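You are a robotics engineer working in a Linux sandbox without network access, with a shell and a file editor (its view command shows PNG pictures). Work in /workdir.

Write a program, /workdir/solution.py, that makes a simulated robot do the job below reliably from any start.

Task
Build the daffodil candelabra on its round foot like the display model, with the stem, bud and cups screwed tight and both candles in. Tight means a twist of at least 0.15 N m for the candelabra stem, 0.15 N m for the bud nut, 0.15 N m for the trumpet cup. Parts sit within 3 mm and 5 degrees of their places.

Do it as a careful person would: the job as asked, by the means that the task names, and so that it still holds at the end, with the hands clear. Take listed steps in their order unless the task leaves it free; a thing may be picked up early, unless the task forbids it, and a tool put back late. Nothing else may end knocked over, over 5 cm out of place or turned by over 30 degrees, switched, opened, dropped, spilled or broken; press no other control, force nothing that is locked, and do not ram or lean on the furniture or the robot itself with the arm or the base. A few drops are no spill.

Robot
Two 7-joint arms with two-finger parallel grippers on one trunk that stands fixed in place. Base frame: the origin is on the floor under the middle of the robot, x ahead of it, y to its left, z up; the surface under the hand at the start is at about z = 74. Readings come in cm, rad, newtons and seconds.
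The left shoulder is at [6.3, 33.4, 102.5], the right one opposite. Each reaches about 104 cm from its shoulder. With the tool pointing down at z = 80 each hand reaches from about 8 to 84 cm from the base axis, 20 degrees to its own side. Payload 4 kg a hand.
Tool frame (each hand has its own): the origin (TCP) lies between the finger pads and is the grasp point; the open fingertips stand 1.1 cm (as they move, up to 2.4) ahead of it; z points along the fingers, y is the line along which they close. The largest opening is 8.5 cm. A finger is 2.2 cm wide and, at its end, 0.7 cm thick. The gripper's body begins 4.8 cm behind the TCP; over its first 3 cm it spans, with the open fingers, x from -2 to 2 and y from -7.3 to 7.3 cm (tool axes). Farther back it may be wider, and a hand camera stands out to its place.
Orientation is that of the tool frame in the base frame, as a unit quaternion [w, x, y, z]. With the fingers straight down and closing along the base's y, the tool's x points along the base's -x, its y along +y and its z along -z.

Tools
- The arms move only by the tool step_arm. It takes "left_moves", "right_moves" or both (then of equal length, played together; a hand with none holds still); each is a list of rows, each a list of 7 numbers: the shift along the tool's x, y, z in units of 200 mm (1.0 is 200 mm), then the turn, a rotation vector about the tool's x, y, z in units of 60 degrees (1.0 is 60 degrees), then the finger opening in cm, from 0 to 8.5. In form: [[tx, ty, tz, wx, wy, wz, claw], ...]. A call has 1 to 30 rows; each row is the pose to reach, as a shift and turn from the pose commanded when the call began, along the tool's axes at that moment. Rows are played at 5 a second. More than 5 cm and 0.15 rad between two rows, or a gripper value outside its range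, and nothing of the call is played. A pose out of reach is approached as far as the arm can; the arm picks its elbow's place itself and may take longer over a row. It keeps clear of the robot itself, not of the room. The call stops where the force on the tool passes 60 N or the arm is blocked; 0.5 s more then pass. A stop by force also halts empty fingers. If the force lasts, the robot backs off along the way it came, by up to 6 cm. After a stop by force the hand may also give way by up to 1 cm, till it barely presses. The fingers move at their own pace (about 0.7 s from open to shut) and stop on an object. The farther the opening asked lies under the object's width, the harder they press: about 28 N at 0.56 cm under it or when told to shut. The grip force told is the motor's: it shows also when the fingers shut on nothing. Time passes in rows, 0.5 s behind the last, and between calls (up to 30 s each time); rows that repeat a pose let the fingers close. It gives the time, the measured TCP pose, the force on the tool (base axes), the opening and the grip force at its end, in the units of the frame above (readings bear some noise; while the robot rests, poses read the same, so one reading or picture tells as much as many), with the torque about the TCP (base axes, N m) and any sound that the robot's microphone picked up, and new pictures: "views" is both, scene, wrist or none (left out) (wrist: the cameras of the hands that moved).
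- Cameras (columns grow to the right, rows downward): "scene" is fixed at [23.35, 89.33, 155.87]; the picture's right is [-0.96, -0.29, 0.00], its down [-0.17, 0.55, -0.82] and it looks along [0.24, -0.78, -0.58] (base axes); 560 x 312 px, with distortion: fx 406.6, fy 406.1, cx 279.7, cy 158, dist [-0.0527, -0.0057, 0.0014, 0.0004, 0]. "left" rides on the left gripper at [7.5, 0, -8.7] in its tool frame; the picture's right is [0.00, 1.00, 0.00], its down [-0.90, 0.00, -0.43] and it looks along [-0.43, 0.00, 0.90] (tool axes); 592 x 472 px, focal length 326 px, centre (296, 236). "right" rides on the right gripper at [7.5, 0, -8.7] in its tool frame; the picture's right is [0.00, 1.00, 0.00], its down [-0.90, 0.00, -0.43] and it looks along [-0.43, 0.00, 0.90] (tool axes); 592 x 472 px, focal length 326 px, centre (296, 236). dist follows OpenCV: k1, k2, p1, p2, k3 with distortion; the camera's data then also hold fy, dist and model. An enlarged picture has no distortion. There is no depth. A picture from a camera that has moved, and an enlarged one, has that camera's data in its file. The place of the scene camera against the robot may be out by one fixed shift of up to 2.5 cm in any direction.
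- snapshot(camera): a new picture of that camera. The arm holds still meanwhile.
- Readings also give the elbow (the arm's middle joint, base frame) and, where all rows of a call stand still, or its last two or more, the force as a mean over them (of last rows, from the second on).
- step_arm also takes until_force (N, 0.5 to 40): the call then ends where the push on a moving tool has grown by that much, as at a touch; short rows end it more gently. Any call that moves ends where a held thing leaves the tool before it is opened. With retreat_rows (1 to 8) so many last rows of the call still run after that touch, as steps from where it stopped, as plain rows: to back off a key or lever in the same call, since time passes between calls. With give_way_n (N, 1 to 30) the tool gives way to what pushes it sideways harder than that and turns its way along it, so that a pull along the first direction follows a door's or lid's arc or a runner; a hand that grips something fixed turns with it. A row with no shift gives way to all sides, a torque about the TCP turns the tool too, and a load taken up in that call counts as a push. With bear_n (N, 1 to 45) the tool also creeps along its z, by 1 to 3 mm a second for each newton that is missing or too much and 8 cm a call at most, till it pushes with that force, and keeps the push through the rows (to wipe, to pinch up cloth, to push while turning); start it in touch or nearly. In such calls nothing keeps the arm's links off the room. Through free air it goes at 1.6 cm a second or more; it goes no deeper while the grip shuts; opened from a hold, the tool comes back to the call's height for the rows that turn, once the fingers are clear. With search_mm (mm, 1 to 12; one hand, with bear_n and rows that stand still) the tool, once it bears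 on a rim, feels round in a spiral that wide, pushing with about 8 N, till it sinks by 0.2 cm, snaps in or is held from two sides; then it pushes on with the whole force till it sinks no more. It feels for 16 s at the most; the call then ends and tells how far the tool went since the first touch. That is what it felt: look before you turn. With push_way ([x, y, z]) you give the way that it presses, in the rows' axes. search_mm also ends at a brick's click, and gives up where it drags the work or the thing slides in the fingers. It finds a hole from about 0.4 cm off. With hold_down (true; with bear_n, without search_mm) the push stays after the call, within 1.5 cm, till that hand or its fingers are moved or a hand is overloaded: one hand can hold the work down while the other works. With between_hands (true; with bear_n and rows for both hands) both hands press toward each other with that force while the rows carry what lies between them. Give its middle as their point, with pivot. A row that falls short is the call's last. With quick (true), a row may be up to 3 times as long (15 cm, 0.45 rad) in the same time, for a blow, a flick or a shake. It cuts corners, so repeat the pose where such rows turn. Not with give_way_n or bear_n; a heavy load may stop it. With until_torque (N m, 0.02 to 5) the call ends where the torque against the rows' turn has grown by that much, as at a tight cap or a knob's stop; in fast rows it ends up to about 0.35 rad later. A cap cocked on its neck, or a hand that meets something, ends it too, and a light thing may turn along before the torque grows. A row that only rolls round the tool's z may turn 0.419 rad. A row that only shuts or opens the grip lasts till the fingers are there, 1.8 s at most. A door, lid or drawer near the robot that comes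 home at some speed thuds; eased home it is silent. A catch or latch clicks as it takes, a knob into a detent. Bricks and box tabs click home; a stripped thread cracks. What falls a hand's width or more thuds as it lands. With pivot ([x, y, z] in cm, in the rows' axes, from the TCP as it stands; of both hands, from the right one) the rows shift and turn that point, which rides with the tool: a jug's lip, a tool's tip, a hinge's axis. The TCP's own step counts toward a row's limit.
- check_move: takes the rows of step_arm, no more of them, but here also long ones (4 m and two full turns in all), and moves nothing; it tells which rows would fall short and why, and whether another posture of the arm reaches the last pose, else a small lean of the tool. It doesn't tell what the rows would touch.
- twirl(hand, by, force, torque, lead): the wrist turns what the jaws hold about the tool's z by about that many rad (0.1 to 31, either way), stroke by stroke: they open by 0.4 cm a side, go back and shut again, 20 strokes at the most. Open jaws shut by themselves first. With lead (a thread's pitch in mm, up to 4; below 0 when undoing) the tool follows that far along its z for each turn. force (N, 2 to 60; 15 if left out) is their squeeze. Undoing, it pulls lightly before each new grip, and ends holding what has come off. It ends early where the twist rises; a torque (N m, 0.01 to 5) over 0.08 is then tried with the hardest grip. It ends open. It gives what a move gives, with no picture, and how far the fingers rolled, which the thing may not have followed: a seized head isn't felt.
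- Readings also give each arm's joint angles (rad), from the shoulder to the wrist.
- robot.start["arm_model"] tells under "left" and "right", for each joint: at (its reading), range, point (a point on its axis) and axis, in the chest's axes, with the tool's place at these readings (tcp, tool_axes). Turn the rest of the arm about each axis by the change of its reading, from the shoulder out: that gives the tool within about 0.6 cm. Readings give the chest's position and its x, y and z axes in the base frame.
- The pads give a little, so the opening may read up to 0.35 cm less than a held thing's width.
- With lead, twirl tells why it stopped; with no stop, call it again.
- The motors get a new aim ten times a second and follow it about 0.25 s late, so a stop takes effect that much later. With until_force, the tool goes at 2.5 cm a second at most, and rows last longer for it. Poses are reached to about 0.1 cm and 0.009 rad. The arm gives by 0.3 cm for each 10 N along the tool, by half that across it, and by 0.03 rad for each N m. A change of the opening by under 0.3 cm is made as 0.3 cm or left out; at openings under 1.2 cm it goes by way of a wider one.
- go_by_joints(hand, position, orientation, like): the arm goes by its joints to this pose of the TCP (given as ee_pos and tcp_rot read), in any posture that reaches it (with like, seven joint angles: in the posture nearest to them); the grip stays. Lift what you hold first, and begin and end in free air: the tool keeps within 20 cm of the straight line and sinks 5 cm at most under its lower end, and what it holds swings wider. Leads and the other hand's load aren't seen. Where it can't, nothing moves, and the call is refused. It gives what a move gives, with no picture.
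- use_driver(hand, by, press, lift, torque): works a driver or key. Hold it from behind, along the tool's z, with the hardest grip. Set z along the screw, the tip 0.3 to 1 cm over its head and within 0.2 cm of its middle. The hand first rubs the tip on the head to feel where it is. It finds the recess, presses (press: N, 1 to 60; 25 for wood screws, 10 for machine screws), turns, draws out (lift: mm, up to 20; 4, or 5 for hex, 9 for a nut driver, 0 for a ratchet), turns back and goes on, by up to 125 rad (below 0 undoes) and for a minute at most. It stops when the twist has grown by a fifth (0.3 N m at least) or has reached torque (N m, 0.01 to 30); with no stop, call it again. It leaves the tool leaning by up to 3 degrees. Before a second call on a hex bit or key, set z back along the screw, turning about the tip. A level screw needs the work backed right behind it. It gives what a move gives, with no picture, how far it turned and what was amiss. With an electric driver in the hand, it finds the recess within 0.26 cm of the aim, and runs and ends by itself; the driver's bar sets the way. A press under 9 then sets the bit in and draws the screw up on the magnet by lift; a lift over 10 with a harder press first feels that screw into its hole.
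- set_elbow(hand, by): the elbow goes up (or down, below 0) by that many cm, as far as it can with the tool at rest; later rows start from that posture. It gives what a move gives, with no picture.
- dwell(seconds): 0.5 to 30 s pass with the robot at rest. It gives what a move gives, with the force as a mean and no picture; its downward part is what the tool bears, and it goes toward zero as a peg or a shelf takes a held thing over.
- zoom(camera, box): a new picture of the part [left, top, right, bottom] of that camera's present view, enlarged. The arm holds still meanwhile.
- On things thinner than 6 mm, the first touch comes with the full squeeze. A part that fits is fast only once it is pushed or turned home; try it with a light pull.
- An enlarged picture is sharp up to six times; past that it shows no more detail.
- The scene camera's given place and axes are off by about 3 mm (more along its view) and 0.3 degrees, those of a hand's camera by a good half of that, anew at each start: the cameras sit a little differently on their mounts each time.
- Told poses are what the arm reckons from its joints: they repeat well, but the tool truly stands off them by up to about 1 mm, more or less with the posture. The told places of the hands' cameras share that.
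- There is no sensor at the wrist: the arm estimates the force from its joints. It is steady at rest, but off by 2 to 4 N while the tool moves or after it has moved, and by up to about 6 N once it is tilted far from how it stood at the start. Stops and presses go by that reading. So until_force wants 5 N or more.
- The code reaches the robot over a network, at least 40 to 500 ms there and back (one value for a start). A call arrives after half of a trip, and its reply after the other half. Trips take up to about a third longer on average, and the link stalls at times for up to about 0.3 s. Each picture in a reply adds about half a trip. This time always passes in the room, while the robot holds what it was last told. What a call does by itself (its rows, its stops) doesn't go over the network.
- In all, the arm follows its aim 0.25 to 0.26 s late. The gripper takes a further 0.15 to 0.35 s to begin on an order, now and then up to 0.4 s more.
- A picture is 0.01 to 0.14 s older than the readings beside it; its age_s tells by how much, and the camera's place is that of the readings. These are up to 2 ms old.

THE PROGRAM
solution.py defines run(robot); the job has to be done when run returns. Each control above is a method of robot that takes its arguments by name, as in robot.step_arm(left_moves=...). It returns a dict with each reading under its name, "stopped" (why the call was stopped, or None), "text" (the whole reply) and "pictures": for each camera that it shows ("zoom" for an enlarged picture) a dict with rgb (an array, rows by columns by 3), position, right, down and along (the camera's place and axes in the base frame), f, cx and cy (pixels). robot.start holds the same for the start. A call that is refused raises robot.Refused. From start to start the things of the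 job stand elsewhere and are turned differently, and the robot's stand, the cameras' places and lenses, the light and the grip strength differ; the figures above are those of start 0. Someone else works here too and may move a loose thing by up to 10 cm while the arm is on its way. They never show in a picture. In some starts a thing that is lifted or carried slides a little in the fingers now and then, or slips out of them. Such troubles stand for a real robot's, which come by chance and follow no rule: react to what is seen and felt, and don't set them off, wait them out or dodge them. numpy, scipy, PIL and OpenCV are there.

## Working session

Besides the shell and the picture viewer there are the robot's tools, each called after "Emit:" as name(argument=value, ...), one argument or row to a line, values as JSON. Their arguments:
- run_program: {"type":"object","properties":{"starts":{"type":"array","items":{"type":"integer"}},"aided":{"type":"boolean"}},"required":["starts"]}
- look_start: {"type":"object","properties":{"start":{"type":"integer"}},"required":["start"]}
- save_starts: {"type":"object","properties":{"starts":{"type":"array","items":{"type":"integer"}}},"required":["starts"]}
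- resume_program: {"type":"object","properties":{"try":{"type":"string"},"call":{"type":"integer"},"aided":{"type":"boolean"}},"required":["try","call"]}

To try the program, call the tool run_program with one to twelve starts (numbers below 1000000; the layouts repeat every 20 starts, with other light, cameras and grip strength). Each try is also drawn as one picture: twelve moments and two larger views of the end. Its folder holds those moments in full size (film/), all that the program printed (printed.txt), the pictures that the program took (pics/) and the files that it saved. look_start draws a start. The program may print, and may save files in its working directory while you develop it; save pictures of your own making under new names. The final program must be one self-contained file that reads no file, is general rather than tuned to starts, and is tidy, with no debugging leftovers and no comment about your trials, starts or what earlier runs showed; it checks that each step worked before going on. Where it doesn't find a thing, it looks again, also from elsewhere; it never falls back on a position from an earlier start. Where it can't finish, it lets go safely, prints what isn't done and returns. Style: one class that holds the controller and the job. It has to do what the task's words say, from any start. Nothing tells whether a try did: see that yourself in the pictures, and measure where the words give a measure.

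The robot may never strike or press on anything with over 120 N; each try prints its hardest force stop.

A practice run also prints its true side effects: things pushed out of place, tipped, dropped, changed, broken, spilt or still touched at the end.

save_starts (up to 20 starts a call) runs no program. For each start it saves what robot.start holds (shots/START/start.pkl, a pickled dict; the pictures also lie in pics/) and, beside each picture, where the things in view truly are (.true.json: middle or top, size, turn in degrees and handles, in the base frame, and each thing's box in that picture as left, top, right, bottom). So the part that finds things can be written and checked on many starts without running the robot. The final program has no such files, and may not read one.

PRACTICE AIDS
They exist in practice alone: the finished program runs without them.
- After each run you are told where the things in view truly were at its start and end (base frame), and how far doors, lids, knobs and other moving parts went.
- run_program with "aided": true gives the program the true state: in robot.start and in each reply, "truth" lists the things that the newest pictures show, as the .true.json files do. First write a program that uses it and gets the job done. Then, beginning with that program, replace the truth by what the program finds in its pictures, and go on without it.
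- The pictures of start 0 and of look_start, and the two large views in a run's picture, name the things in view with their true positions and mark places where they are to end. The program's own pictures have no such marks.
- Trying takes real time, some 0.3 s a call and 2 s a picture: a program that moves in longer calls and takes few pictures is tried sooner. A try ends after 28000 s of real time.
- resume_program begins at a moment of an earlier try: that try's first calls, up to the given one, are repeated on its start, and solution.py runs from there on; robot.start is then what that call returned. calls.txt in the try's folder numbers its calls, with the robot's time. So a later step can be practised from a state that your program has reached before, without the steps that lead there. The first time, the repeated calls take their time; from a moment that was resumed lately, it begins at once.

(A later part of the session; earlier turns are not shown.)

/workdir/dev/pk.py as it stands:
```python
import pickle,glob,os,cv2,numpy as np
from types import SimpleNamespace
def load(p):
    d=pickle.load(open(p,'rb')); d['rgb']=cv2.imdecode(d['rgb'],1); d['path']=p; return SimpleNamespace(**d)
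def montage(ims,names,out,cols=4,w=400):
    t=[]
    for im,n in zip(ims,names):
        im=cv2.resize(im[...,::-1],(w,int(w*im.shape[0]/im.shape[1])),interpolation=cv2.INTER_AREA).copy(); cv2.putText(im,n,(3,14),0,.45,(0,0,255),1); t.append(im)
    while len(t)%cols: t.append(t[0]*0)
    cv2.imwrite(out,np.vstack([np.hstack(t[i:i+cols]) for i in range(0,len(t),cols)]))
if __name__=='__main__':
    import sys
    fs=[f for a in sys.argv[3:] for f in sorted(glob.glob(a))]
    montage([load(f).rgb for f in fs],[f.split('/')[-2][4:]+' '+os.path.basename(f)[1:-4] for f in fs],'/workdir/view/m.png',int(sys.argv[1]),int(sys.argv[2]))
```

```bash
cd /workdir; cat src/50_control.py
```

```text
# ---------------------------------------------------------------- the robot and the job

# The hand camera in the tool frame: columns are the picture's right, its down and the view.
CAMERA = pose((7.54, 0.03, -8.74), np.array([[0, -0.9023, -0.4311], [1, 0, 0], [0, -0.4311, 0.9023]]))
HOLD_OPENING = 5.0


class CandelabraBuilder:
    def __init__(self, robot):
        self.robot = robot
        self.state = robot.start
        self.chains = {hand: arm_chain(robot.start, hand) for hand in HANDS}
        self.claw = {hand: WIDE_OPEN for hand in HANDS}
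        self.held = {hand: None for hand in HANDS}
        self.mount = {hand: CAMERA for hand in HANDS}
        self.parts = []
        self.fixtures = np.zeros((0, 3))

    # ------------------------------------------------------------ moving

    def call(self, control, **arguments):
        reply = getattr(self.robot, control)(**arguments)
        if "left_ee_pos" in reply:
            self.state = reply
        return reply

    def tool(self, hand):
        w, x, y, z = self.state[hand + "_tcp_rot"]
        return pose(self.state[hand + "_ee_pos"], Rotation.from_quat([x, y, z, w]).as_matrix())

    def opening(self, hand):
        return self.state[hand + "_gripper_width"]

    def roll(self, hand):
        return SIDE[hand] * self.state[hand + "_joint angles"][6]

    def play(self, hand, poses, **options):
        """Go through the poses, one a row. Gives the reason for a stop, or None."""
        for first in range(0, len(poses), 30):
            back, rows, last = inverse(self.tool(hand)), [], np.zeros(3)
            for goal in poses[first:first + 30]:
                step = back @ goal
                rotvec = rotvec_of(step[:3, :3])
                if rotvec @ last < 0 and np.linalg.norm(last) > 2:
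                    rotvec -= 2 * np.pi * unit(rotvec)
                last = rotvec
                rows.append([*map(float, step[:3, 3] / 20), *map(float, rotvec * 3 / np.pi), self.claw[hand]])
            stopped = self.call("step_arm", **{hand + "_moves": rows}, **options)["stopped"]
            if stopped:
                return stopped
            miss = inverse(self.tool(hand)) @ goal
            if np.linalg.norm(miss[:3, 3]) > 1.0 or np.linalg.norm(rotvec_of(miss[:3, :3])) > 0.06:
                return "fell short"
        return None

    def line(self, hand, goal, stride=3.0, **options):
        return self.play(hand, between(self.tool(hand), goal, stride), **options)

    def settle(self, hand, goal, tries=3):
        """Take out what the last move fell short by."""
        for _ in range(tries):
            error = inverse(self.tool(hand)) @ goal
            if np.linalg.norm(error[:3, 3]) < 0.03 and np.linalg.norm(rotvec_of(error[:3, :3])) < 0.005:
                return
            self.line(hand, goal)

    def set_claw(self, hand, opening):
        self.claw[hand] = float(np.clip(opening, 0, WIDE_OPEN))
        self.call("step_arm", **{hand + "_moves": [[0, 0, 0, 0, 0, 0, self.claw[hand]]]})

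    def obstacles(self, hand, without=(), other_hand=True):
        clouds = [self.fixtures]
        if other_hand:
            clouds.append(place(self.tool(OTHER[hand]), hand_points(self.opening(OTHER[hand]))))
        clouds += [place(part.frame, CLOUDS[part.kind]) for part in self.parts
                   if part.frame is not None and part is not self.held[hand]
                   and not any(part is skipped for skipped in without)]
        return np.vstack(clouds)

    def loaded_boxes(self, hand):
        """The hand's boxes, with one round what it holds."""
        part = self.held[hand]
        if part is None:
            return hand_boxes(self.claw[hand])
        cloud = place(part.in_hand, CLOUDS[part.kind])
        return np.vstack([hand_boxes(self.opening(hand)), [*cloud.min(0), *cloud.max(0), 0]])

    def route(self, hand, goal):
        """Poses from here to the goal: straight if there is room, else over what is in the way."""
        chain, ends = self.chains[hand], []
        joints = elbow_up_joints(chain, goal)
        last_roll = wrist_roll(chain, goal) if joints is None else chain.side * joints[6]
        for tool, roll in ((self.tool(hand), self.roll(hand)), (goal, last_roll)):
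            yaw, lean = yaw_and_lean(tool)
            about = bearing(to_wrist(chain, tool)) + np.pi - roll
            ends.append(np.r_[tool[:3, 3], about + wrap(yaw - about), lean])
        boxes, points = self.loaded_boxes(hand), self.obstacles(hand)
        stride = 3.0 if self.held[hand] else 4.2
        end_gaps = [clearance(tool, boxes, points) for tool in (self.tool(hand), goal)]
        best = (-np.inf, None)
        for rise in (None, 0, 3, 6, 10, 14, 19, 25, 32):
            corners = list(ends)
            if rise is not None:
                top = max(ends[0][2], ends[1][2]) + rise
                corners[1:1] = [np.r_[end[:2], top, end[3:]] for end in ends]
            stations = [corners[0]]
            for a, b in zip(corners[:-1], corners[1:]):
                angle = abs(b[3] - a[3]) + np.linalg.norm(b[4:] - a[4:])
                count = int(np.ceil(max(np.linalg.norm(b[:3] - a[:3]) / stride, angle / 0.135)))
                stations += list(np.linspace(a, b, count + 1)[1:])
            poses = [self.within_reach(hand, tool_pose(s[:3], s[3], s[4:])) for s in stations]
            checks = poses[1:] + [pose((a[:3, 3] + b[:3, 3]) / 2, b[:3, :3]) for a, b in zip(poses, poses[1:])]
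            spare = np.inf
            for tool in checks:
                wanted = min([2.0] + [gap + 0.3 * np.linalg.norm(tool[:2, 3] - end[:2]) - 0.2
                                      for gap, end in zip(end_gaps, ends)])
                spare = min(spare, clearance(tool, boxes, points) - wanted)
                if spare <= best[0]:
                    break
            if spare > best[0]:
                best = (spare, poses[1:])
            if spare >= 0:
                break
        return best[1]

    def within_reach(self, hand, tool):
        wrist = to_wrist(self.chains[hand], tool)
        spread = np.linalg.norm(wrist[:2])
        excess = spread - np.sqrt(max(ARM_REACH ** 2 - wrist[2] ** 2, 1))
        return shifted(tool, -max(excess, 0) * np.r_[wrist[:2], 0] / spread)

    def travel(self, hand, goal, **options):
        poses = [self.tool(hand)] + self.route(hand, goal)
        return self.play(hand, [step for a, b in zip(poses, poses[1:]) for step in between(a, b, 4.8)], **options)

    def park(self, hand):
        self.claw[hand] = WIDE_OPEN if self.tool(hand)[2, 3] > TABLE + 28 else self.claw[hand]
        self.travel(hand, tool_pose((32, SIDE[hand] * 42, TABLE + 30), np.pi + SIDE[hand] * 0.5))

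    def effort(self, hand, tool):
        """How awkward a pose is for the arm; infinite if it is out of reach."""
        chain = self.chains[hand]
        joints = elbow_up_joints(chain, tool)
        if joints is None:
            return np.inf
        stretch = max(0, np.linalg.norm(to_wrist(chain, tool)) - 64) / 8
        return stretch + 0.15 * abs(joints[6]) + 1.5 * max(0, abs(joints[6]) - 2.0)

    # ------------------------------------------------------------ looking

    def picture(self, hand, centre=None, radius=None):
        """A picture by a hand's camera; enlarged to a ball round the centre if one is given."""
        if centre is None:
            return self.as_view(hand, self.call("snapshot", camera=hand)["pictures"][hand])
        lens = self.robot.start["pictures"][hand]
        height, width = lens["rgb"].shape[:2]
        x, y, z = place(inverse(self.tool(hand) @ self.mount[hand]), centre)
        half = np.clip(lens["f"] * radius * np.linalg.norm([x, y, z]) / z ** 2, height / 12, height / 2 - 1)
        wide = half * width / height
        column = np.clip(lens["cx"] + lens["f"] * x / z, wide, width - wide)
        row = np.clip(lens["cy"] + lens["f"] * y / z, half, height - half)
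        box = [float(edge) for edge in (column - wide, row - half, column + wide, row + half)]
        return self.as_view(hand, self.call("zoom", camera=hand, box=box)["pictures"]["zoom"])

    def as_view(self, hand, picture):
        told = pose(picture["position"], np.c_[picture["right"], picture["down"], picture["along"]])
        tool = told @ inverse(CAMERA)
        return SimpleNamespace(rgb=picture["rgb"], f=picture["f"], centre=np.array([picture["cx"], picture["cy"]]),
                               tool=tool, frame=tool @ self.mount[hand], opening=self.opening(hand))

    def viewpoints(self, hand, centre, yaw=None):
        """Two tool poses, side by side, from which the camera sees a point from close by."""
        boxes, points = self.loaded_boxes(hand), self.obstacles(hand)
        if yaw is None:
            yaw = yaw_and_lean(self.tool(hand))[0]
        options = [(abs(extra) * 0.5 + abs(ahead - 5.5) * 0.06 + (height - 17) * 0.1 + lean * 3,
                    yaw + extra, ahead, height, lean)
                   for extra in np.radians(np.arange(-180, 180, 20)) for ahead in (2.0, 5.5, 9.0)
                   for height in (17, 20, 24, 29, 36) for lean in (0, 0.3, 0.6)]
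        best = (np.inf, None)
        for cost, angle, ahead, height, lean in sorted(options):
            if cost >= best[0]:
                break
            tools = []
            for aside in (6.5, -6.5):
                axes = tool_pose((0, 0, 0), angle, -lean * level(angle + np.pi / 2))[:3, :3]
                tools.append(pose(centre - axes @ (CAMERA[:3, 3] + (-ahead, aside, height)), axes))
            if all(clearance(tool, boxes, points) > 1.8 for tool in tools):
                cost += max(self.effort(hand, tool) for tool in tools)
                if cost < best[0]:
                    best = (cost, tools)
        if best[1] is None:
            return None
        return sorted(best[1], key=lambda tool: np.linalg.norm(tool[:3, 3] - self.tool(hand)[:3, 3]))

    # ------------------------------------------------------------ planning grips

    def grips(self, part):
        """Tool poses in the part's frame that grip it, each with a cost."""
        grip, lying = GRIPS[part.kind], tilt_of(part.frame) > 0.6
        if grip.period:
            skews = np.radians(grip.skews)
            yaws = [(yaw + skew, abs(skew)) for yaw in np.arange(0, 2 * np.pi - 0.1, grip.period) for skew in skews]
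        elif lying:
            yaws = [(bearing(part.frame[2, :2]) + half, 0) for half in (0, np.pi)]
        else:
            yaws = [(yaw, 0) for yaw in np.radians(np.arange(0, 360, 15))]
        options = []
        for yaw, skew in yaws:
            for lean in np.radians([0, 12, 24, 35, 45, 55, 65, 78, 90, -12, -24, -35, -45, -55, -65, -78, -90]):
                axes = turn(yaw * UP) @ FINGERS_DOWN @ turn([0, lean, 0])
                way = part.frame[:3, :3] @ axes
                if way[2, 2] > -0.45:
                    continue
                for cost, bite, aside in ((0, grip.bite, 0), (0.4, 0.7, 0.3), (0.8, 0.45, 0.45)):
                    offset = (aside * np.sign(way[2, 0]), 0, bite - fingertip(grip.width))
                    options.append((cost + 2 * skew + 3 * abs(lean) + 3 * (1 + way[2, 2]),
                                    pose(grip.height * UP + axes @ offset, axes)))
        return sorted(options, key=lambda option: option[0])

    def plan_pick(self, part, seats):
        """The hand, grip and opening that take the part and can bring it to one of the seats."""
        width, best = GRIPS[part.kind].width, (np.inf, None)
        own = place(part.frame, CLOUDS[part.kind])
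        points = {hand: self.obstacles(hand, [part]) for hand in HANDS}
        for cost, grip in self.grips(part):
            if cost >= best[0]:
                break
            tool = part.frame @ grip
            for hand in HANDS:
                total = cost + self.effort(hand, tool) + max(0, -SIDE[hand] * tool[1, 3]) / 25
                if total >= best[0]:
                    continue
                for play in (1.8, 1.0):
                    boxes = hand_boxes(width + play)
                    gap = min(clearance(tool @ pose((0, 0, -back)), boxes, points[hand]) + 0.1 * back
                              for back in (0, 2, 4.5))
                    if gap > 0.5:
                        break
                gap = min(gap, clearance(tool, hand_boxes(width), points[hand]))
                if gap < 0.12 or clearance(tool, boxes[[2, 3, 6, 7, 8, 9, 11, 13]], own) < 0.3:
                    continue
                total += 2 * max(0, 0.8 - gap)
                if total < best[0]:
                    total += self.plan_put(hand, part, inverse(grip), seats, best[0] - total)[0]
                if total < best[0]:
                    best = (total, (hand, grip, width + play))
        return best[1]

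    def plan_put(self, hand, part, in_hand, seats, limit=np.inf):
        """The cost and the seat, of those given, that suits a part which sits so in the hand."""
        boxes = hand_boxes(GRIPS[part.kind].width + 1.2)
        points, best = self.obstacles(hand, [part]), (limit, None)
        for seat in seats:
            tool = seat @ inverse(in_hand)
            cost = max(self.effort(hand, tool), self.effort(hand, shifted(tool, 4 * UP)))
            if cost >= best[0]:
                continue
            gap = min(clearance(tool, boxes, points), clearance(tool @ pose((0, 0, -4)), boxes, points))
            cost += 0.7 * max(0, 2.0 - gap)
            if gap > 0.1 and cost < best[0]:
                best = (cost, seat)
        return best if best[1] is not None else (np.inf, None)

    def holds(self, hand, foot):
        """Poses in which a hand can press both fingertips on the foot's slope, cheapest first."""
        boxes, options = hand_boxes(HOLD_OPENING), []
        points = self.obstacles(hand, [foot], other_hand=False)
        for angle in np.radians(np.arange(-10, 121, 10)) * SIDE[hand]:
            for lean in np.radians([38, 44, 50, 56, 62]):
                outward = level(angle)
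                axes = tool_pose((0, 0, 0), angle, lean * level(angle + np.pi / 2))[:3, :3]
                touch = foot.frame[:3, 3] + 3.5 * outward + 0.9 * UP
                tool = pose(touch - axes @ (-1.1, 0, fingertip(HOLD_OPENING)), axes)
                cost = max(self.effort(hand, tool), self.effort(hand, shifted(tool, 4 * outward + 4 * UP)))
                if cost == np.inf:
                    continue
                gap = min([clearance(tool, boxes[[2, 3, 6, 7, 8, 9, 10, 11, 12, 13]], points)]
                          + [clearance(shifted(tool, back * outward + lift * UP), boxes, points)
                             for back, lift in ((0, 0.8), (2, 2.5), (4, 4))])
                if gap > 0.5:
                    options.append((cost + 1.5 * max(0, 2 - gap), tool, outward))
        return sorted(options, key=lambda option: option[0])

    def plan_screwing(self, hand, part, foot):
        """How one hand turns a part while the other holds the foot down: cost and plan."""
        grip, chain = GRIPS[part.kind], self.chains[hand]
        point = part.frame[:3, 3] + (grip.height + fingertip(grip.width) - grip.bite) * UP
        boxes = hand_boxes(grip.width + 0.9)
        points = self.obstacles(hand, [part], other_hand=False)
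        rolls = np.radians(np.arange(-140, 141, 10))
        tools = [tool_pose(point, bearing(point - chain.points[1]) + np.pi - roll) for roll in rolls]
        free = [self.effort(hand, tool) < np.inf and clearance(tool, boxes, points) > 0.4 for tool in tools]
        best = (np.inf, None)
        for cost, hold, outward in self.holds(OTHER[hand], foot):
            if cost + 0.8 >= best[0]:
                break
            holder = place(hold, hand_points(HOLD_OPENING))
            holder = holder[holder[:, 2] > point[2] - 5]
            holder = np.vstack([holder, holder + UP])
            run = 0
            for k, tool in enumerate(tools):
                run = run + 1 if free[k] and clearance(tool, boxes, holder) > 1.6 else 0
                if run > 4:
                    first = k + 1 - min(run, 16)
                    sweep = rolls[k] - rolls[first]
                    total = cost + 2 / sweep + 0.1 * abs(rolls[k] + rolls[first])
                    if total < best[0]:
                        best = (total, SimpleNamespace(start=tools[first], roll=rolls[first], sweep=sweep,
                                                       hold=hold, outward=outward))
        return best
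```

```bash
cd /workdir; cat dev/job_aided.py; cat dev/fake.py
```

```text
    # ---- aided job
    def truth(self, part):
        names={'foot':'candelabra foot','collar':'leaf collar','stem':'candelabra stem','arm':'candelabra arm','bud':'bud nut','petals':'petal ring','cup':'trumpet cup','candle':'lilac candle'}
        c=[t for t in self.state.get('truth',[]) if t['name']==names[part.kind]]
        if not c: return None
        ref=place(part.frame,(0,0,2)) if part.frame is not None else None
        return min(c,key=lambda t:np.linalg.norm(np.array(t['centre'])-ref))
    def frame_of(self,kind,t,views=None):
        H={'foot':2.35,'collar':2.1,'stem':5.4,'arm':0.85,'bud':2.1,'petals':.4,'cup':1.9,'candle':5}[kind]
        c=np.array(t['centre'],float)
        if t['tilt']<40: return upright(c-H*UP,np.radians(t['yaw']))
        az=0
        if views:
            pts=[]
            for v in views:
                im=cv2.cvtColor(v.rgb,cv2.COLOR_RGB2HSV)
                m=((im[...,0]>35)&(im[...,0]<80)&(im[...,1]>70)) if kind=='bud' else ((im[...,0]>14)&(im[...,0]<30)&(im[...,1]>170))
                r,cc=np.nonzero(m[::3,::3]); d=np.c_[(cc*3+.5-v.centre[0])/v.f,(r*3+.5-v.centre[1])/v.f,np.ones(len(r))]@v.frame[:3,:3].T
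                X=v.frame[:3,3]+d*((c[2]-v.frame[2,3])/d[:,2])[:,None]; X=X[np.linalg.norm(X-c,axis=1)<2.8]; pts.append(X[:,:2])
            X=np.vstack(pts); X=X-X.mean(0); w,V=np.linalg.eigh(X.T@X); a=V[:,1]
            sk=((X@a)*(X@V[:,0])**2).mean()
            if (sk>0)==(kind=='bud'): a=-a
            az=bearing(a)
        R=turn(az*UP)@turn([0,np.radians(t['tilt']),0])
        return pose(c-R[:,2]*H,R)
    def locate(self,hand,part,at=None,radius=None,yaw=None,tag='loc'):
        centre=place(part.frame,at if at is not None else CLOUDS[part.kind].mean(0)*[0,0,1])
        radius=radius or {'foot':6.5,'collar':6,'stem':5,'arm':9,'bud':3.5,'petals':4,'cup':3.5,'candle':5}[part.kind]
        vp=self.viewpoints(hand,centre,yaw); views=[]
        if vp is None: raise RuntimeError('no viewpoint')
        for k,tool in enumerate(vp):
            s=self.travel(hand,tool)
            if s: self.log('STOP',s); 
            if s and self.held[hand]: return False
            self.tag=f'{tag}_{part.kind}'
            if k==0 and tag=='loc':
                self.picture(hand); t=self.truth(part)
                if t and np.linalg.norm(np.array(t['centre'])[:2]-centre[:2])>2.5:
                    self.log('MOVED',part.kind,centre,t); part.frame=self.frame_of(part.kind,t); return self.locate(hand,part,at,radius,yaw,tag)
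            views.append(self.picture(hand,centre,radius))
        t=self.truth(part); self.log('located',part.kind,t and (t['centre'],t['yaw'],t['tilt']))
        if t: part.frame=self.frame_of(part.kind,t,views)
        return True
    def seats(self,kind,seat):
        per=GRIPS[kind].period or np.pi/9
        return [seat@upright((0,0,0),a) for a in np.arange(0,2*np.pi-.01,per)]
    def pick(self,part,seat):
        for attempt in range(3):
            plan=self.plan_pick(part,self.seats(part.kind,seat))
            if plan is None: raise RuntimeError('no grasp for '+part.kind)
            hand=plan[0]
            if self.tool(OTHER[hand])[1,3]*SIDE[hand]>-38: self.park(OTHER[hand])
            if self.tool(hand)[2,3]>100: self.claw[hand]=WIDE_OPEN
            self.locate(hand,part,yaw=yaw_and_lean(part.frame@plan[1])[0])
            plan=self.plan_pick(part,self.seats(part.kind,seat))
            if plan is None: raise RuntimeError('no grasp for '+part.kind)
            if plan[0]!=hand: self.park(hand)
            hand,grip,opening=plan
            tool=part.frame@grip; self.claw[hand]=opening
            self.log('pick',part.kind,hand,np.degrees(yaw_and_lean(tool)[0]).round(),np.degrees(tilt_of(tool@pose((0,0,0),FINGERS_DOWN))).round())
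            self.travel(hand,tool@pose((0,0,-4.5)))
            s=self.line(hand,tool,stride=1.0,until_force=12); self.settle(hand,tool,1); self.st(hand,'at grip')
            if s: self.log('STOP',s)
            self.set_claw(hand,0); self.st(hand,'gripped')
            if abs(self.opening(hand)-GRIPS[part.kind].width)>.7:
                self.set_claw(hand,opening); self.line(hand,tool@pose((0,0,-5))); continue
            self.held[hand]=part; part.in_hand=inverse(self.tool(hand))@part.frame
            s=self.line(hand,shifted(self.tool(hand),3.5*UP),stride=.8); self.st(hand,'lifted')
            if s: self.lost(hand,part,s); continue
            return hand
        raise RuntimeError('pick failed')
    def lost(self,hand,part,s):
        self.log('LOST',part.kind,s,self.state['text'].split('chest axes')[-1][:300]); self.held[hand]=None; self.set_claw(hand,8.5)
        part.frame=self.tool(hand)@part.in_hand
        self.tag='lost'; self.picture(hand); self.call('dwell',seconds=2); self.call('snapshot',camera='scene'); t=self.truth(part); self.log('after loss',t)
        if t is None: raise RuntimeError('gone')
        part.frame=self.frame_of(part.kind,t); part.frame[2,3]=max(part.frame[2,3],74)
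        if t['tilt']>40 and part.kind not in('bud','cup'): 
            self.locate(hand,part); raise RuntimeError('odd pose')
    def fit(self,part,base,at,tip,stop):
        for attempt in range(3):
            seat=base.frame@pose(at)
            if part.kind=='collar': seat=upright(seat[:3,3],0)
            if part.kind=='arm': seat=upright(seat[:3,3],bearing(self.get('collar').frame[:3,0]))
            hand=self.pick(part,seat)
            cost,s2=self.plan_put(hand,part,part.in_hand,self.seats(part.kind,seat))
            rel=inverse(upright(seat[:3,3]))@s2
            if not self.locate(hand,base,at=np.add(at,(0,0,tip/2)),radius=6.5 if base.kind=='foot' else 3.2,yaw=yaw_and_lean(s2@inverse(part.in_hand))[0],tag='target'):
                self.lost(hand,part,''); continue
            seat=upright(place(base.frame,at))@rel
            s=self.travel(hand,shifted(seat,(tip+1.5)*UP)@inverse(part.in_hand))
            if s: self.lost(hand,part,s); continue
            self.tag='held_'+part.kind; part.frame=self.tool(hand)@part.in_hand
            self.picture(hand,place(part.frame,CLOUDS[part.kind].mean(0)*[0,0,1]),{'collar':4,'stem':4.5,'arm':5,'candle':4.5,'petals':3.6}.get(part.kind,3))
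            t=self.truth(part); 
            if t:
                f=self.frame_of(part.kind,t); d=f[:3,3]-part.frame[:3,3]; self.log('in hand off',d.round(2),'tilt',t['tilt'],'yaw',t['yaw'])
                if np.linalg.norm(d)>.15 and t['tilt']<4: part.in_hand=inverse(self.tool(hand))@shifted(part.frame,d)
            hover=shifted(seat,(tip+.25)*UP)@inverse(part.in_hand)
            self.line(hand,hover,stride=.5); self.st(hand,'hover'); self.settle(hand,hover); self.st(hand,'settled'); self.log('  err',(self.tool(hand)[:3,3]-hover[:3,3]).round(2))
            self.tag='hover_'+part.kind; self.picture(hand,seat[:3,3]+tip*UP,3)
            s=self.line(hand,shifted(self.tool(hand),-(tip+.25-stop+.1)*UP),stride=.12,until_force=6); self.st(hand,'in')
            h=(self.tool(hand)@part.in_hand)[2,3]-seat[2,3]; self.log('  height over seat',round(h,2))
            if h>tip-.25 and part.kind not in('bud','cup'):
                way=self.tool(hand)[:3,:3].T@-UP
                self.call('step_arm',**{hand+'_moves':[[0,0,0,0,0,0,0]]*3},bear_n=8,search_mm=4,push_way=[float(x) for x in way]); self.st(hand,'search'); self.log(self.state['text'].split('chest axes')[-1][:400])
                h=(self.tool(hand)@part.in_hand)[2,3]-seat[2,3]; self.log('  height over seat',round(h,2))
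            self.set_claw(hand,GRIPS[part.kind].width+1.2); self.held[hand]=None; part.frame=shifted(seat,stop*UP)
            self.tag='released_'+part.kind; self.picture(hand,place(part.frame,CLOUDS[part.kind].mean(0)*[0,0,1]),4); self.log('released',self.truth(part))
            if part.kind in('stem','bud','cup'): hand=self.screw(hand,part,base); part.frame=seat
            self.line(hand,self.tool(hand)@pose((0,0,-5)))
            self.locate(hand,part,tag='done')
            self.log('SEAT ERR',part.kind,(part.frame[:3,3]-seat[:3,3]).round(2))
            if abs(part.frame[2,3]-seat[2,3])>.6: raise RuntimeError('not seated '+part.kind)
            return
        raise RuntimeError('fit failed')
    def screw(self,hand,part,base):
        grip=GRIPS[part.kind]; opening=grip.width+.9
        plans={h:self.plan_screwing(h,part,self.get('foot')) for h in HANDS}
        turner=min(HANDS,key=lambda h:plans[h][0]+(h!=hand)*.8); plan=plans[turner][1]
        self.log('hold plan',turner,{h:(round(float(c),1),p and (round(np.degrees(p.sweep)),round(np.degrees(bearing(p.outward))),round(np.degrees(tilt_of(p.hold@pose((0,0,0),FINGERS_DOWN)))))) for h,(c,p) in plans.items()})
        if plan is None: raise RuntimeError('no hold')
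        first=plan.start; p=first[:3,3]; chain=self.chains[turner]
        if turner!=hand or tilt_of(self.tool(hand)@pose((0,0,0),FINGERS_DOWN))>.05:
            self.line(hand,self.tool(hand)@pose((0,0,-5)))
            if turner!=hand: self.park(hand)
            hand=turner; self.claw[hand]=grip.width+1.6; self.travel(hand,shifted(first,4*UP)); self.line(hand,first,stride=1.5)
        else:
            self.line(hand,tool_pose(p,yaw_and_lean(self.tool(hand))[0]))
            self.spin(hand,plan.roll-wrist_roll(chain,self.tool(hand)),0,opening)
        other=OTHER[hand]
        self.settle(hand,first,1); self.st(hand,'twirl start')
        def tr():
            self.call('zoom',camera=hand,box=[150,120,450,360]); self.log('   ',[(t['name'][-4:],t['centre'],t['yaw'],t['tilt']) for t in self.state['truth'] if t['name'] in('candelabra foot','leaf collar','candelabra stem','candelabra arm','petal ring') and np.linalg.norm(np.array(t['centre'][:2])-p[:2])<9 and (t['centre'][2]>85 or t['name'][-4:] not in(' arm','ring'))],(self.truth(part) or {}).get('centre'),(self.truth(part) or {}).get('yaw'))
        tr(); total=0; goal={'stem':2.7,'bud':4.4,'cup':2.5}[part.kind]*2*np.pi
        while total<goal:
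            a=min(2.8,goal-total+.01); n=int(a/.4)+1; dz=a*.018
            rows=[[0]*7]+[[0,0,dz*i/n/20,0,0,float(a*i/n*3/np.pi),0] for i in range(1,n+1)]+[[0,0,dz/20,0,0,float(a*3/np.pi),opening]]+[[0,0,dz/20,0,0,float(a*i/n*3/np.pi),opening] for i in range(n-1,-1,-1)]
            self.call('step_arm',**{hand+'_moves':rows}); total+=a; self.st(hand,f'free {total:.2f}')
        self.claw[hand]=opening; tr()
        foot=self.get('foot'); t=self.truth(foot); d=np.r_[np.array(t['centre'][:2])-foot.frame[:2,3],0] if t else np.zeros(3)
        tool,outward=shifted(plan.hold,d),plan.outward; self.claw[other]=HOLD_OPENING
        back=inverse(self.tool(other)); route=self.route(other,shifted(tool,4*outward+4*UP))
        try:
            r=self.robot.check_move(**{other+'_moves':[[*map(float,(back@g)[:3,3]/20),*map(float,rotvec_of((back@g)[:3,:3])*3/np.pi),5.0] for g in route[::-2][::-1][:30]]}); self.log('CHECK',{k:v for k,v in r.items() if k!='truth'})
        except Exception as e: self.log('CHECK',repr(e))
        s=self.travel(other,shifted(tool,4*outward+4*UP)); self.st(other,'prehold')
        if s: raise RuntimeError('holder '+s)
        s=self.line(other,shifted(tool,.6*UP),stride=1.5); self.st(other,'hold near')
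        way=self.tool(other)[:3,:3].T@-UP
        self.call('step_arm',**{other+'_moves':[[0,0,0,0,0,0,HOLD_OPENING]]*8},bear_n=25,hold_down=True,push_way=[float(x) for x in way]); self.st(other,'holding'); self.log(' err',(self.tool(other)[:3,3]-tool[:3,3]).round(2))
        tr(); stops=0
        for k in range(int(16/plan.sweep)+2):
            self.set_claw(hand,0); y0=yaw_and_lean(self.tool(hand))[0]; t0=self.state[hand+'_torque'][2]
            s=self.spin(hand,plan.sweep,.018*plan.sweep,0,rate=.1,until_torque=.4); a=(y0-yaw_and_lean(self.tool(hand))[0]+.5)%(2*np.pi)-.5; total+=a; self.st(hand,f'stroke {a:.2f} {total:.2f} T0 {t0}')
            tr(); self.set_claw(hand,opening); self.st(hand,'  opened')
            self.spin(hand,-a,0,opening)
            stops=stops+1 if s else 0
            if stops==2: break
        self.st(other,'holder')
        self.line(other,shifted(tool,1.0*UP),stride=1); self.line(other,shifted(tool,4*outward+4*UP)); self.park(other); return hand
    def spin(self,hand,angle,dz,claw,rate=.4,**o):
        n=int(abs(angle)/rate)+1; self.claw[hand]=float(claw)
        return self.call('step_arm',**{hand+'_moves':[[0,0,dz*i/n/20,0,0,float(angle*i/n*3/np.pi),float(claw)] for i in range(1,n+1)]},**o)['stopped']
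    def get(self,kind,k=0): return [p for p in self.parts if p.kind==kind][k]
    def log(self,*a):
        with open('log.txt','a') as f: print(f'[{self.state["t"]}]',*a,file=f)
    def st(self,h,tag):
        r=self.state; self.log(tag,h[0],'p',r[h+'_ee_pos'],'F',r[h+'_force'],'Tz',r[h+'_torque'][2],'w',r[h+'_gripper_width'],'g',r[h+'_grasp_force'],'q3',r[h+'_joint angles'][2],'q7',r[h+'_joint angles'][6],(r['stopped'] or '')[8:70])
    def job(self):
        names={'candelabra foot':'foot','leaf collar':'collar','candelabra stem':'stem','candelabra arm':'arm','bud nut':'bud','petal ring':'petals','trumpet cup':'cup','lilac candle':'candle'}
        seen={}
        def note():
            for t in self.state['truth']: seen[(t['name'],round(t['centre'][0]/2),round(t['centre'][1]/2))]=t
        note()
        self.fixtures=box_points(np.array([66,-30,74.]),np.array([70,40,106.]),2)
        def sv(hand,y):
            tool=tool_pose((47,SIDE[hand]*y,113),SIDE[hand]*np.pi/2); self.travel(hand,tool); self.st(hand,'survey'); self.tag='survey'; self.picture(hand); note()
        def cal(hand):
            for side in(1,-1):
                self.tag='finger'; self.picture(hand,place(self.tool(hand),(0,side*4.8,-.8)),2.4)
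        sv('right',38); sv('left',12); cal('left'); sv('left',42); sv('right',8); cal('right'); self.park('right')
        fx=[]
        for t in seen.values():
            if t['name'] in names:
                k=names[t['name']]; f=self.frame_of(k,t)
                if not any(p.kind==k and np.linalg.norm(p.frame[:3,3]-f[:3,3])<1.5 for p in self.parts): self.parts.append(SimpleNamespace(kind=k,frame=f,in_hand=None))
            else:
                f=upright((*t['centre'][:2],74),np.radians(t['yaw'])); sx,sy,sz=t['size']
                if t['name']=='parts board':
                    fx.append(place(f,box_points(np.array([-sx/2,-sy/2,1.39]),np.array([sx/2,sy/2,1.4]),1.0)))
                elif t['name']=='candle block': fx.append(place(f,box_points(np.array([-sx/2,-sy/2,0]),np.array([sx/2,sy/2,sz]),1.0)))
                elif t['name']=='finished display model':
                    fx.append(place(f,box_points(np.array([-13,-6.5,0]),np.array([13,6.5,5]),1.5))); fx.append(place(f,box_points(np.array([-11.2,-3,5]),np.array([11.2,3,32]),1.5)))
        self.fixtures=np.vstack(fx)
        foot,collar,stem,arm,bud=[self.get(k) for k in('foot','collar','stem','arm','bud')]
        self.locate('left',foot)
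        self.fit(collar,foot,(0,0,2.25),2.45,0)
        self.fit(stem,foot,(0,0,3.8),.9,.38)
        self.fit(arm,stem,(0,0,8.5),2.3,0)
        self.fit(bud,stem,(0,0,10.0),.8,.55)
        for k,x in enumerate((8,-8)): self.fit(self.get('petals',k),arm,(x,0,2.1),1.3,0)
        for k,x in enumerate((8,-8)): self.fit(self.get('cup',k),arm,(x,0,2.55),.85,.3)
        for k in(0,1): self.fit(self.get('candle',k),self.get('cup',k),(0,0,1.45),2.35,0)
        for h in HANDS: self.park(h)

_pic=CandelabraBuilder.picture
def _picture(self,hand,centre=None,radius=None):
    import pickle
    v=_pic(self,hand,centre,radius); self.n=getattr(self,'n',0)+1
    d=dict(vars(v)); d['rgb']=cv2.imencode('.png',v.rgb)[1]; d.update(hand=hand,truth=self.state.get('truth'),aim=centre,parts=[(p.kind,p.frame,p.in_hand if p is self.held[hand] else None) for p in self.parts],t=self.state['t'])
    pickle.dump(d,open(f'v{self.n:03d}_{self.tag}.pkl','wb')); return v
CandelabraBuilder.picture=_picture
def run(robot):
    import traceback
    b=CandelabraBuilder(robot)
    try: b.job(); print('done')
    except Exception as e: b.log(traceback.format_exc()); print('FAILED',repr(e))
"""kinematic stand-in for dry runs of the aided job"""
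import sys,json,pickle,time,os; sys.path.insert(0,'/workdir')
import numpy as np, solution as S
class Fake:
    class Refused(Exception): pass
    def __init__(s,n):
        s.start=pickle.load(open(f'/workdir/shots/{n}/start.pkl','rb')); tr={}
        for c in('scene','left','right'):
            for t in json.load(open(f'/workdir/shots/{n}/pics/000_{c}.true.json'))['things']: tr[(t['name'],tuple(t['centre']))]=t
        s.start['truth']=list(tr.values()); s.s=dict(s.start); s.b=None
    def ret(s):
        s.s['stopped']=None; s.s['text']='chest axes'; s.s['truth']=[t for t in s.start['truth']] if s.b is None or not s.b.parts else []
        return dict(s.s)
    def step_arm(s,left_moves=None,right_moves=None,**k):
        for h,rows in(('left',left_moves),('right',right_moves)):
            if not rows: continue
            assert len(rows)<=30
            last=np.eye(4)
            for r in rows:
                T=S.pose(np.array(r[:3])*20,S.turn(np.array(r[3:6])*np.pi/3)); D=S.inverse(last)@T; last=T; w=S.rotvec_of(D[:3,:3])
                assert np.linalg.norm(D[:3,3])<=5 and (np.linalg.norm(w)<=.15 or (np.linalg.norm(w[:2])<1e-6 and abs(w[2])<.419)),(D[:3,3],w)
            t=s.b.tool(h)@T; x,y,z,w=S.Rotation.from_matrix(t[:3,:3]).as_quat(); s.s[h+'_ee_pos']=list(t[:3,3].round(2)); s.s[h+'_tcp_rot']=[w,x,y,z]
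            q=S.elbow_up_joints(s.b.chains[h],t); s.s[h+'_joint angles']=list(q.round(2)) if q is not None else [0]*6+[S.SIDE[h]*S.wrist_roll(s.b.chains[h],t)]
            s.s[h+'_gripper_width']=r[6]
            if r[6]==0:
                ps=[p for p in s.b.parts if p is s.b.held[h] or np.linalg.norm(S.place(p.frame,(0,0,S.GRIPS[p.kind].height))-t[:3,3])<2.2]
                if ps: s.s[h+'_gripper_width']=S.GRIPS[ps[-1].kind].width
            s.s['t']=round(s.s['t']+len(rows)/5+.7,1)
        return s.ret()
    def pic(s,camera):
        p=dict(s.start['pictures'][camera])
        if camera!='scene':
            c=s.b.tool(camera)@S.CAMERA; p.update(position=c[:3,3],right=c[:3,0],down=c[:3,1],along=c[:3,2],rgb=p['rgb'][:8,:8])
        r=s.ret(); r['pictures']={camera:p,'zoom':p}; return r
    def snapshot(s,camera): return s.pic(camera)
    def zoom(s,camera,box): return s.pic(camera)
    def twirl(s,**k): return s.ret()
    def check_move(s,**k): return {}
    def dwell(s,**k): return s.ret()
if __name__=='__main__':
    D='/tmp/fk'+sys.argv[1]; os.makedirs(D,exist_ok=True); os.chdir(D)
    for n in map(int,sys.argv[1:]):
        os.system('rm -f *'); f=Fake(n); b=S.CandelabraBuilder(f); f.b=b; t=time.time()
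        try: b.job(); print(n,'ok',f.s['t'],round(time.time()-t))
        except Exception as e: print(n,'FAIL',repr(e),f.s['t'])
        sys.stdout.flush(); os.system("grep -E 'pick|hold plan' log.txt | cut -c1-150")
```

View /workdir/start0/pics/000_scene.png

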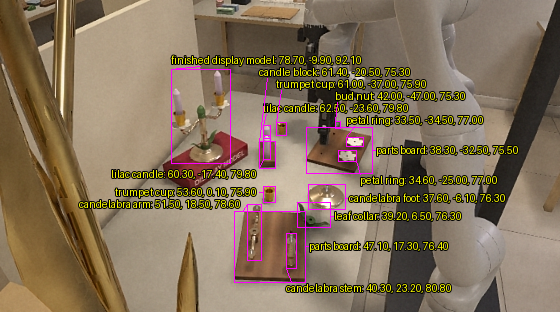

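```bash
cd /workdir; ls runs/008_start7/*.pkl | sed 's/.*\///' | tr '\n' ' '; echo; ls runs/00[78]*/*.pkl | wc -l; python3 dev/pk.py 4 440 'runs/008_start7/v00[1-9]*' 'runs/008_start7/v01[0-9]*' 'runs/008_start7/v020*'
```

```text
v001_survey.pkl v002_survey.pkl v003_finger.pkl v004_finger.pkl v005_survey.pkl v006_survey.pkl v007_finger.pkl v008_finger.pkl v009_loc_foot.pkl v010_loc_foot.pkl v011_loc_foot.pkl v012_loc_collar.pkl v013_loc_collar.pkl v014_loc_collar.pkl v015_target_foot.pkl v016_target_foot.pkl v017_held_collar.pkl v018_hover_collar.pkl v019_released_collar.pkl v020_done_collar.pkl v021_done_collar.pkl v022_loc_stem.pkl v023_loc_stem.pkl v024_loc_stem.pkl v025_target_foot.pkl v026_target_foot.pkl v027_held_stem.pkl v028_hover_stem.pkl v029_released_stem.pkl v030_done_stem.pkl v031_done_stem.pkl v032_loc_arm.pkl v033_loc_arm.pkl v034_loc_arm.pkl v035_target_stem.pkl v036_target_stem.pkl v037_held_arm.pkl v038_hover_arm.pkl v039_released_arm.pkl v040_done_arm.pkl v041_done_arm.pkl v042_loc_bud.pkl v043_loc_bud.pkl v044_loc_bud.pkl v045_target_stem.pkl v046_target_stem.pkl v047_held_bud.pkl v048_hover_bud.pkl v049_released_bud.pkl v050_done_bud.pkl v051_done_bud.pkl v052_loc_petals.pkl v053_loc_petals.pkl v054_loc_petals.pkl v055_target_arm.pkl v056_target_arm.pkl v057_held_petals.pkl v058_hover_petals.pkl v059_released_petals.pkl v060_done_petals.pkl v061_done_petals.pkl v062_loc_petals.pkl v063_loc_petals.pkl v064_loc_petals.pkl v065_target_arm.pkl v066_target_arm.pkl v067_held_petals.pkl v068_hover_petals.pkl v069_released_petals.pkl v070_done_petals.pkl v071_done_petals.pkl v072_loc_cup.pkl v073_loc_cup.pkl v074_loc_cup.pkl v075_target_arm.pkl v076_target_arm.pkl v077_held_cup.pkl v078_hover_cup.pkl v079_released_cup.pkl v080_done_cup.pkl v081_done_cup.pkl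 v082_loc_cup.pkl v083_loc_cup.pkl v084_loc_cup.pkl v085_target_arm.pkl v086_target_arm.pkl v087_held_cup.pkl v088_hover_cup.pkl v089_released_cup.pkl v090_done_cup.pkl v091_done_cup.pkl v092_loc_candle.pkl v093_loc_candle.pkl v094_loc_candle.pkl v095_target_cup.pkl v096_target_cup.pkl v097_held_candle.pkl v098_hover_candle.pkl v099_released_candle.pkl v100_done_candle.pkl v101_done_candle.pkl v102_loc_candle.pkl v103_loc_candle.pkl v104_loc_candle.pkl v105_target_cup.pkl v106_target_cup.pkl v107_held_candle.pkl v108_hover_candle.pkl v109_released_candle.pkl v110_done_candle.pkl v111_done_candle.pkl 
628
```

View /workdir/view/m.png

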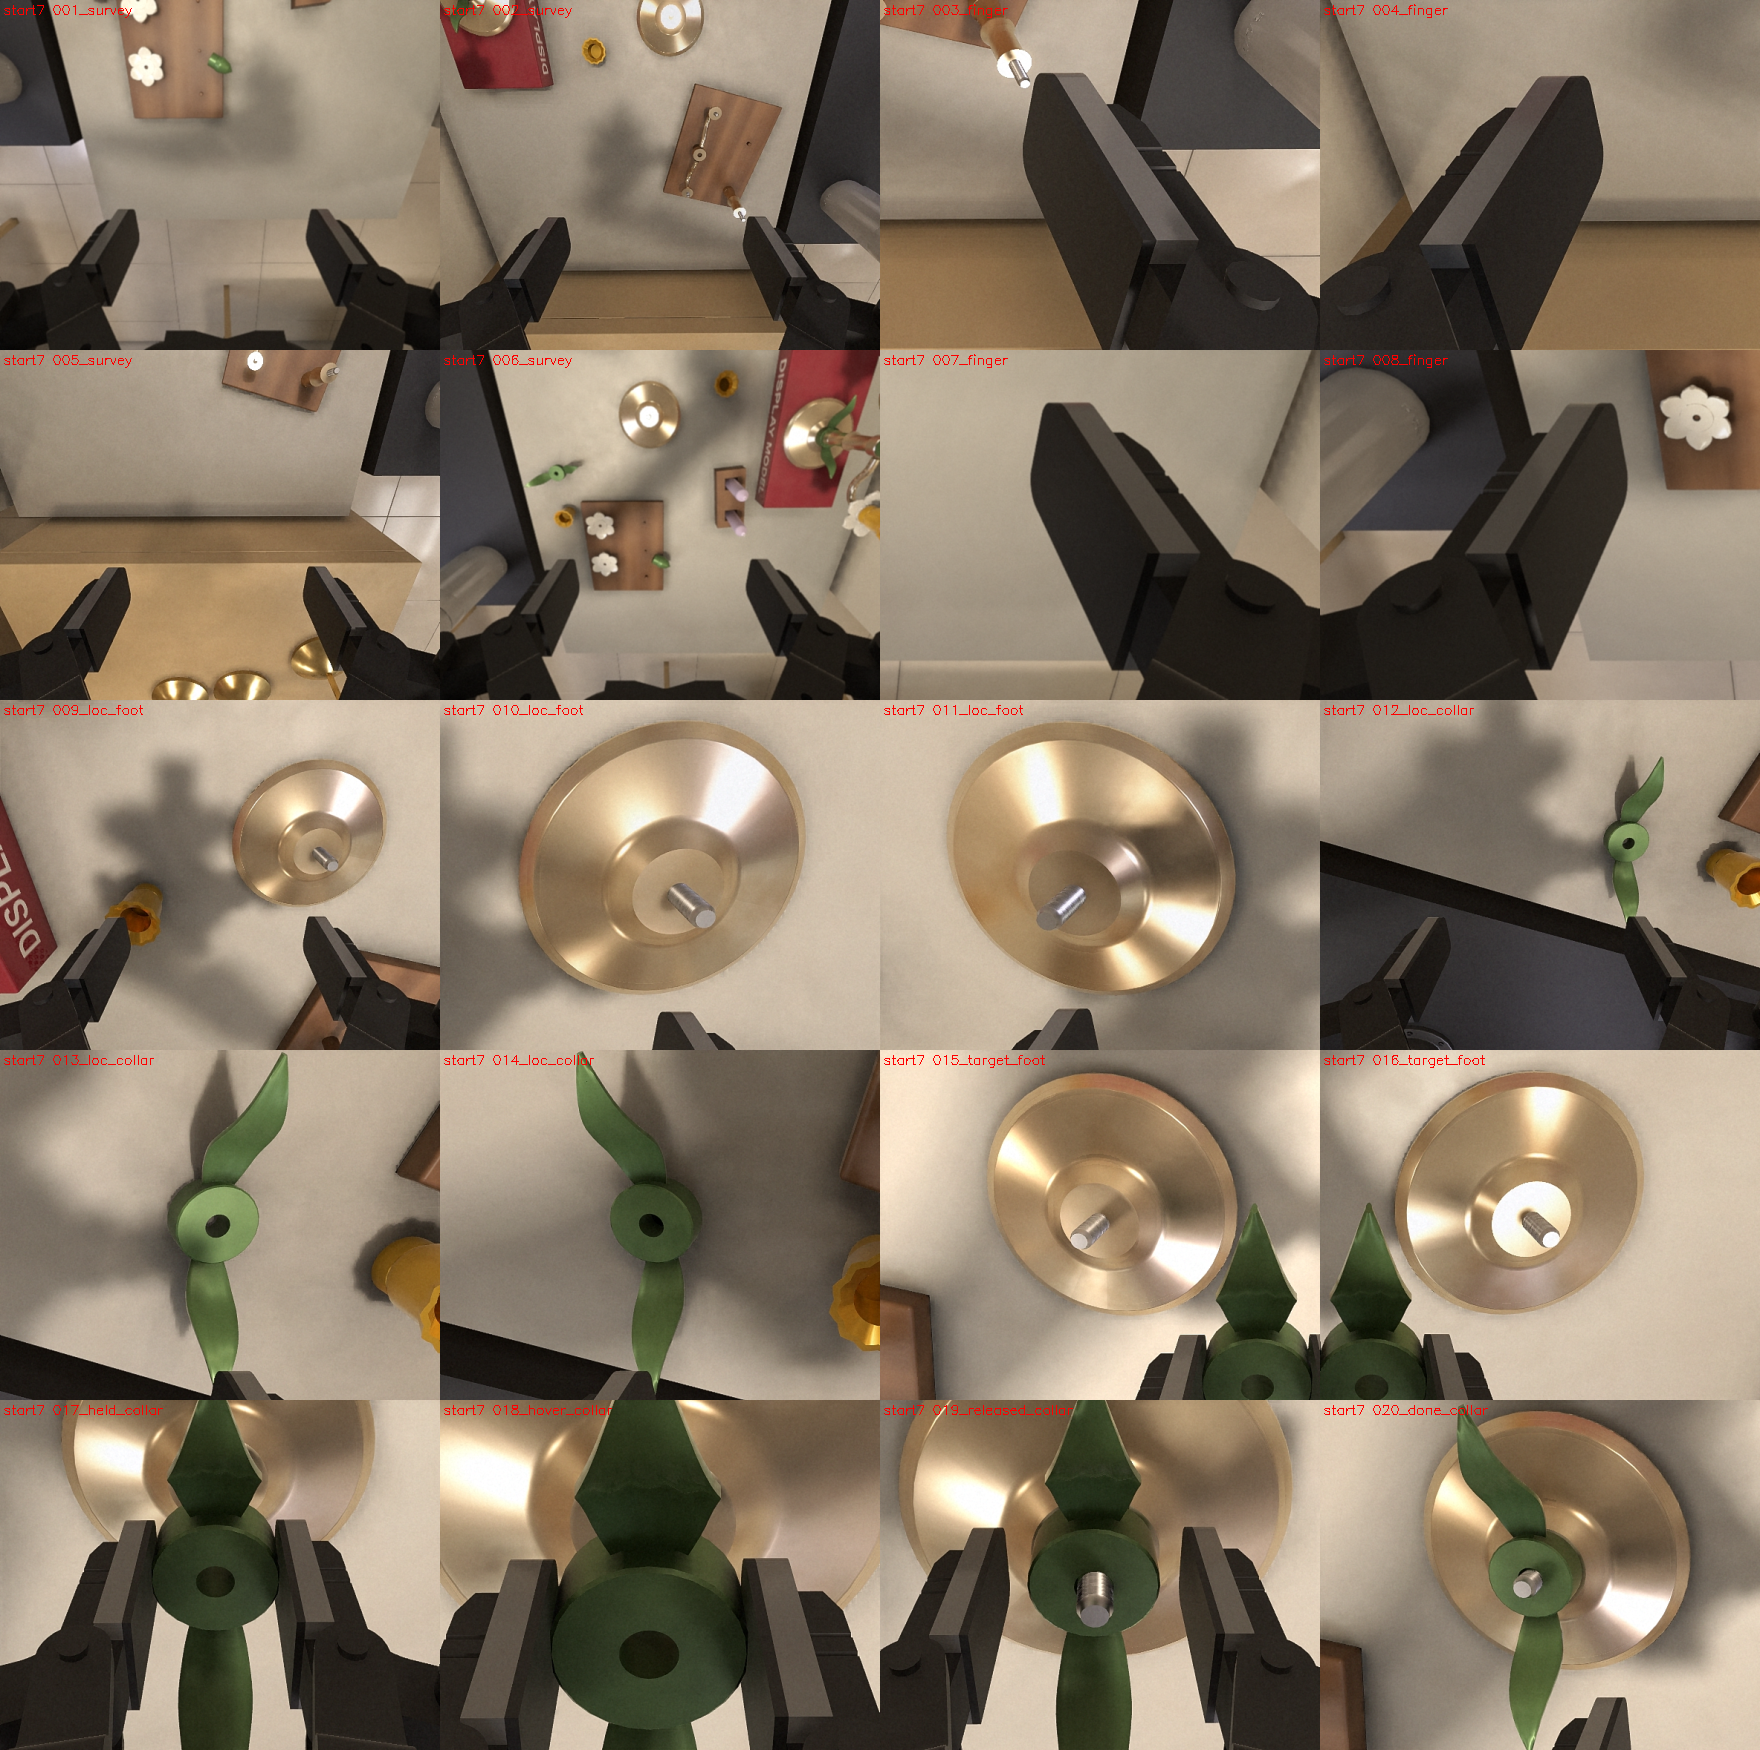

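```bash
cd /workdir; python3 dev/pk.py 4 480 'runs/008_start7/v02[347]*' 'runs/008_start7/v03[347]*' 'runs/008_start7/v04[37]*' 'runs/008_start7/v05[0357]*' 'runs/008_start7/v07[37]*' 'runs/008_start7/v09[37]*'
```

```text
(no output)
```

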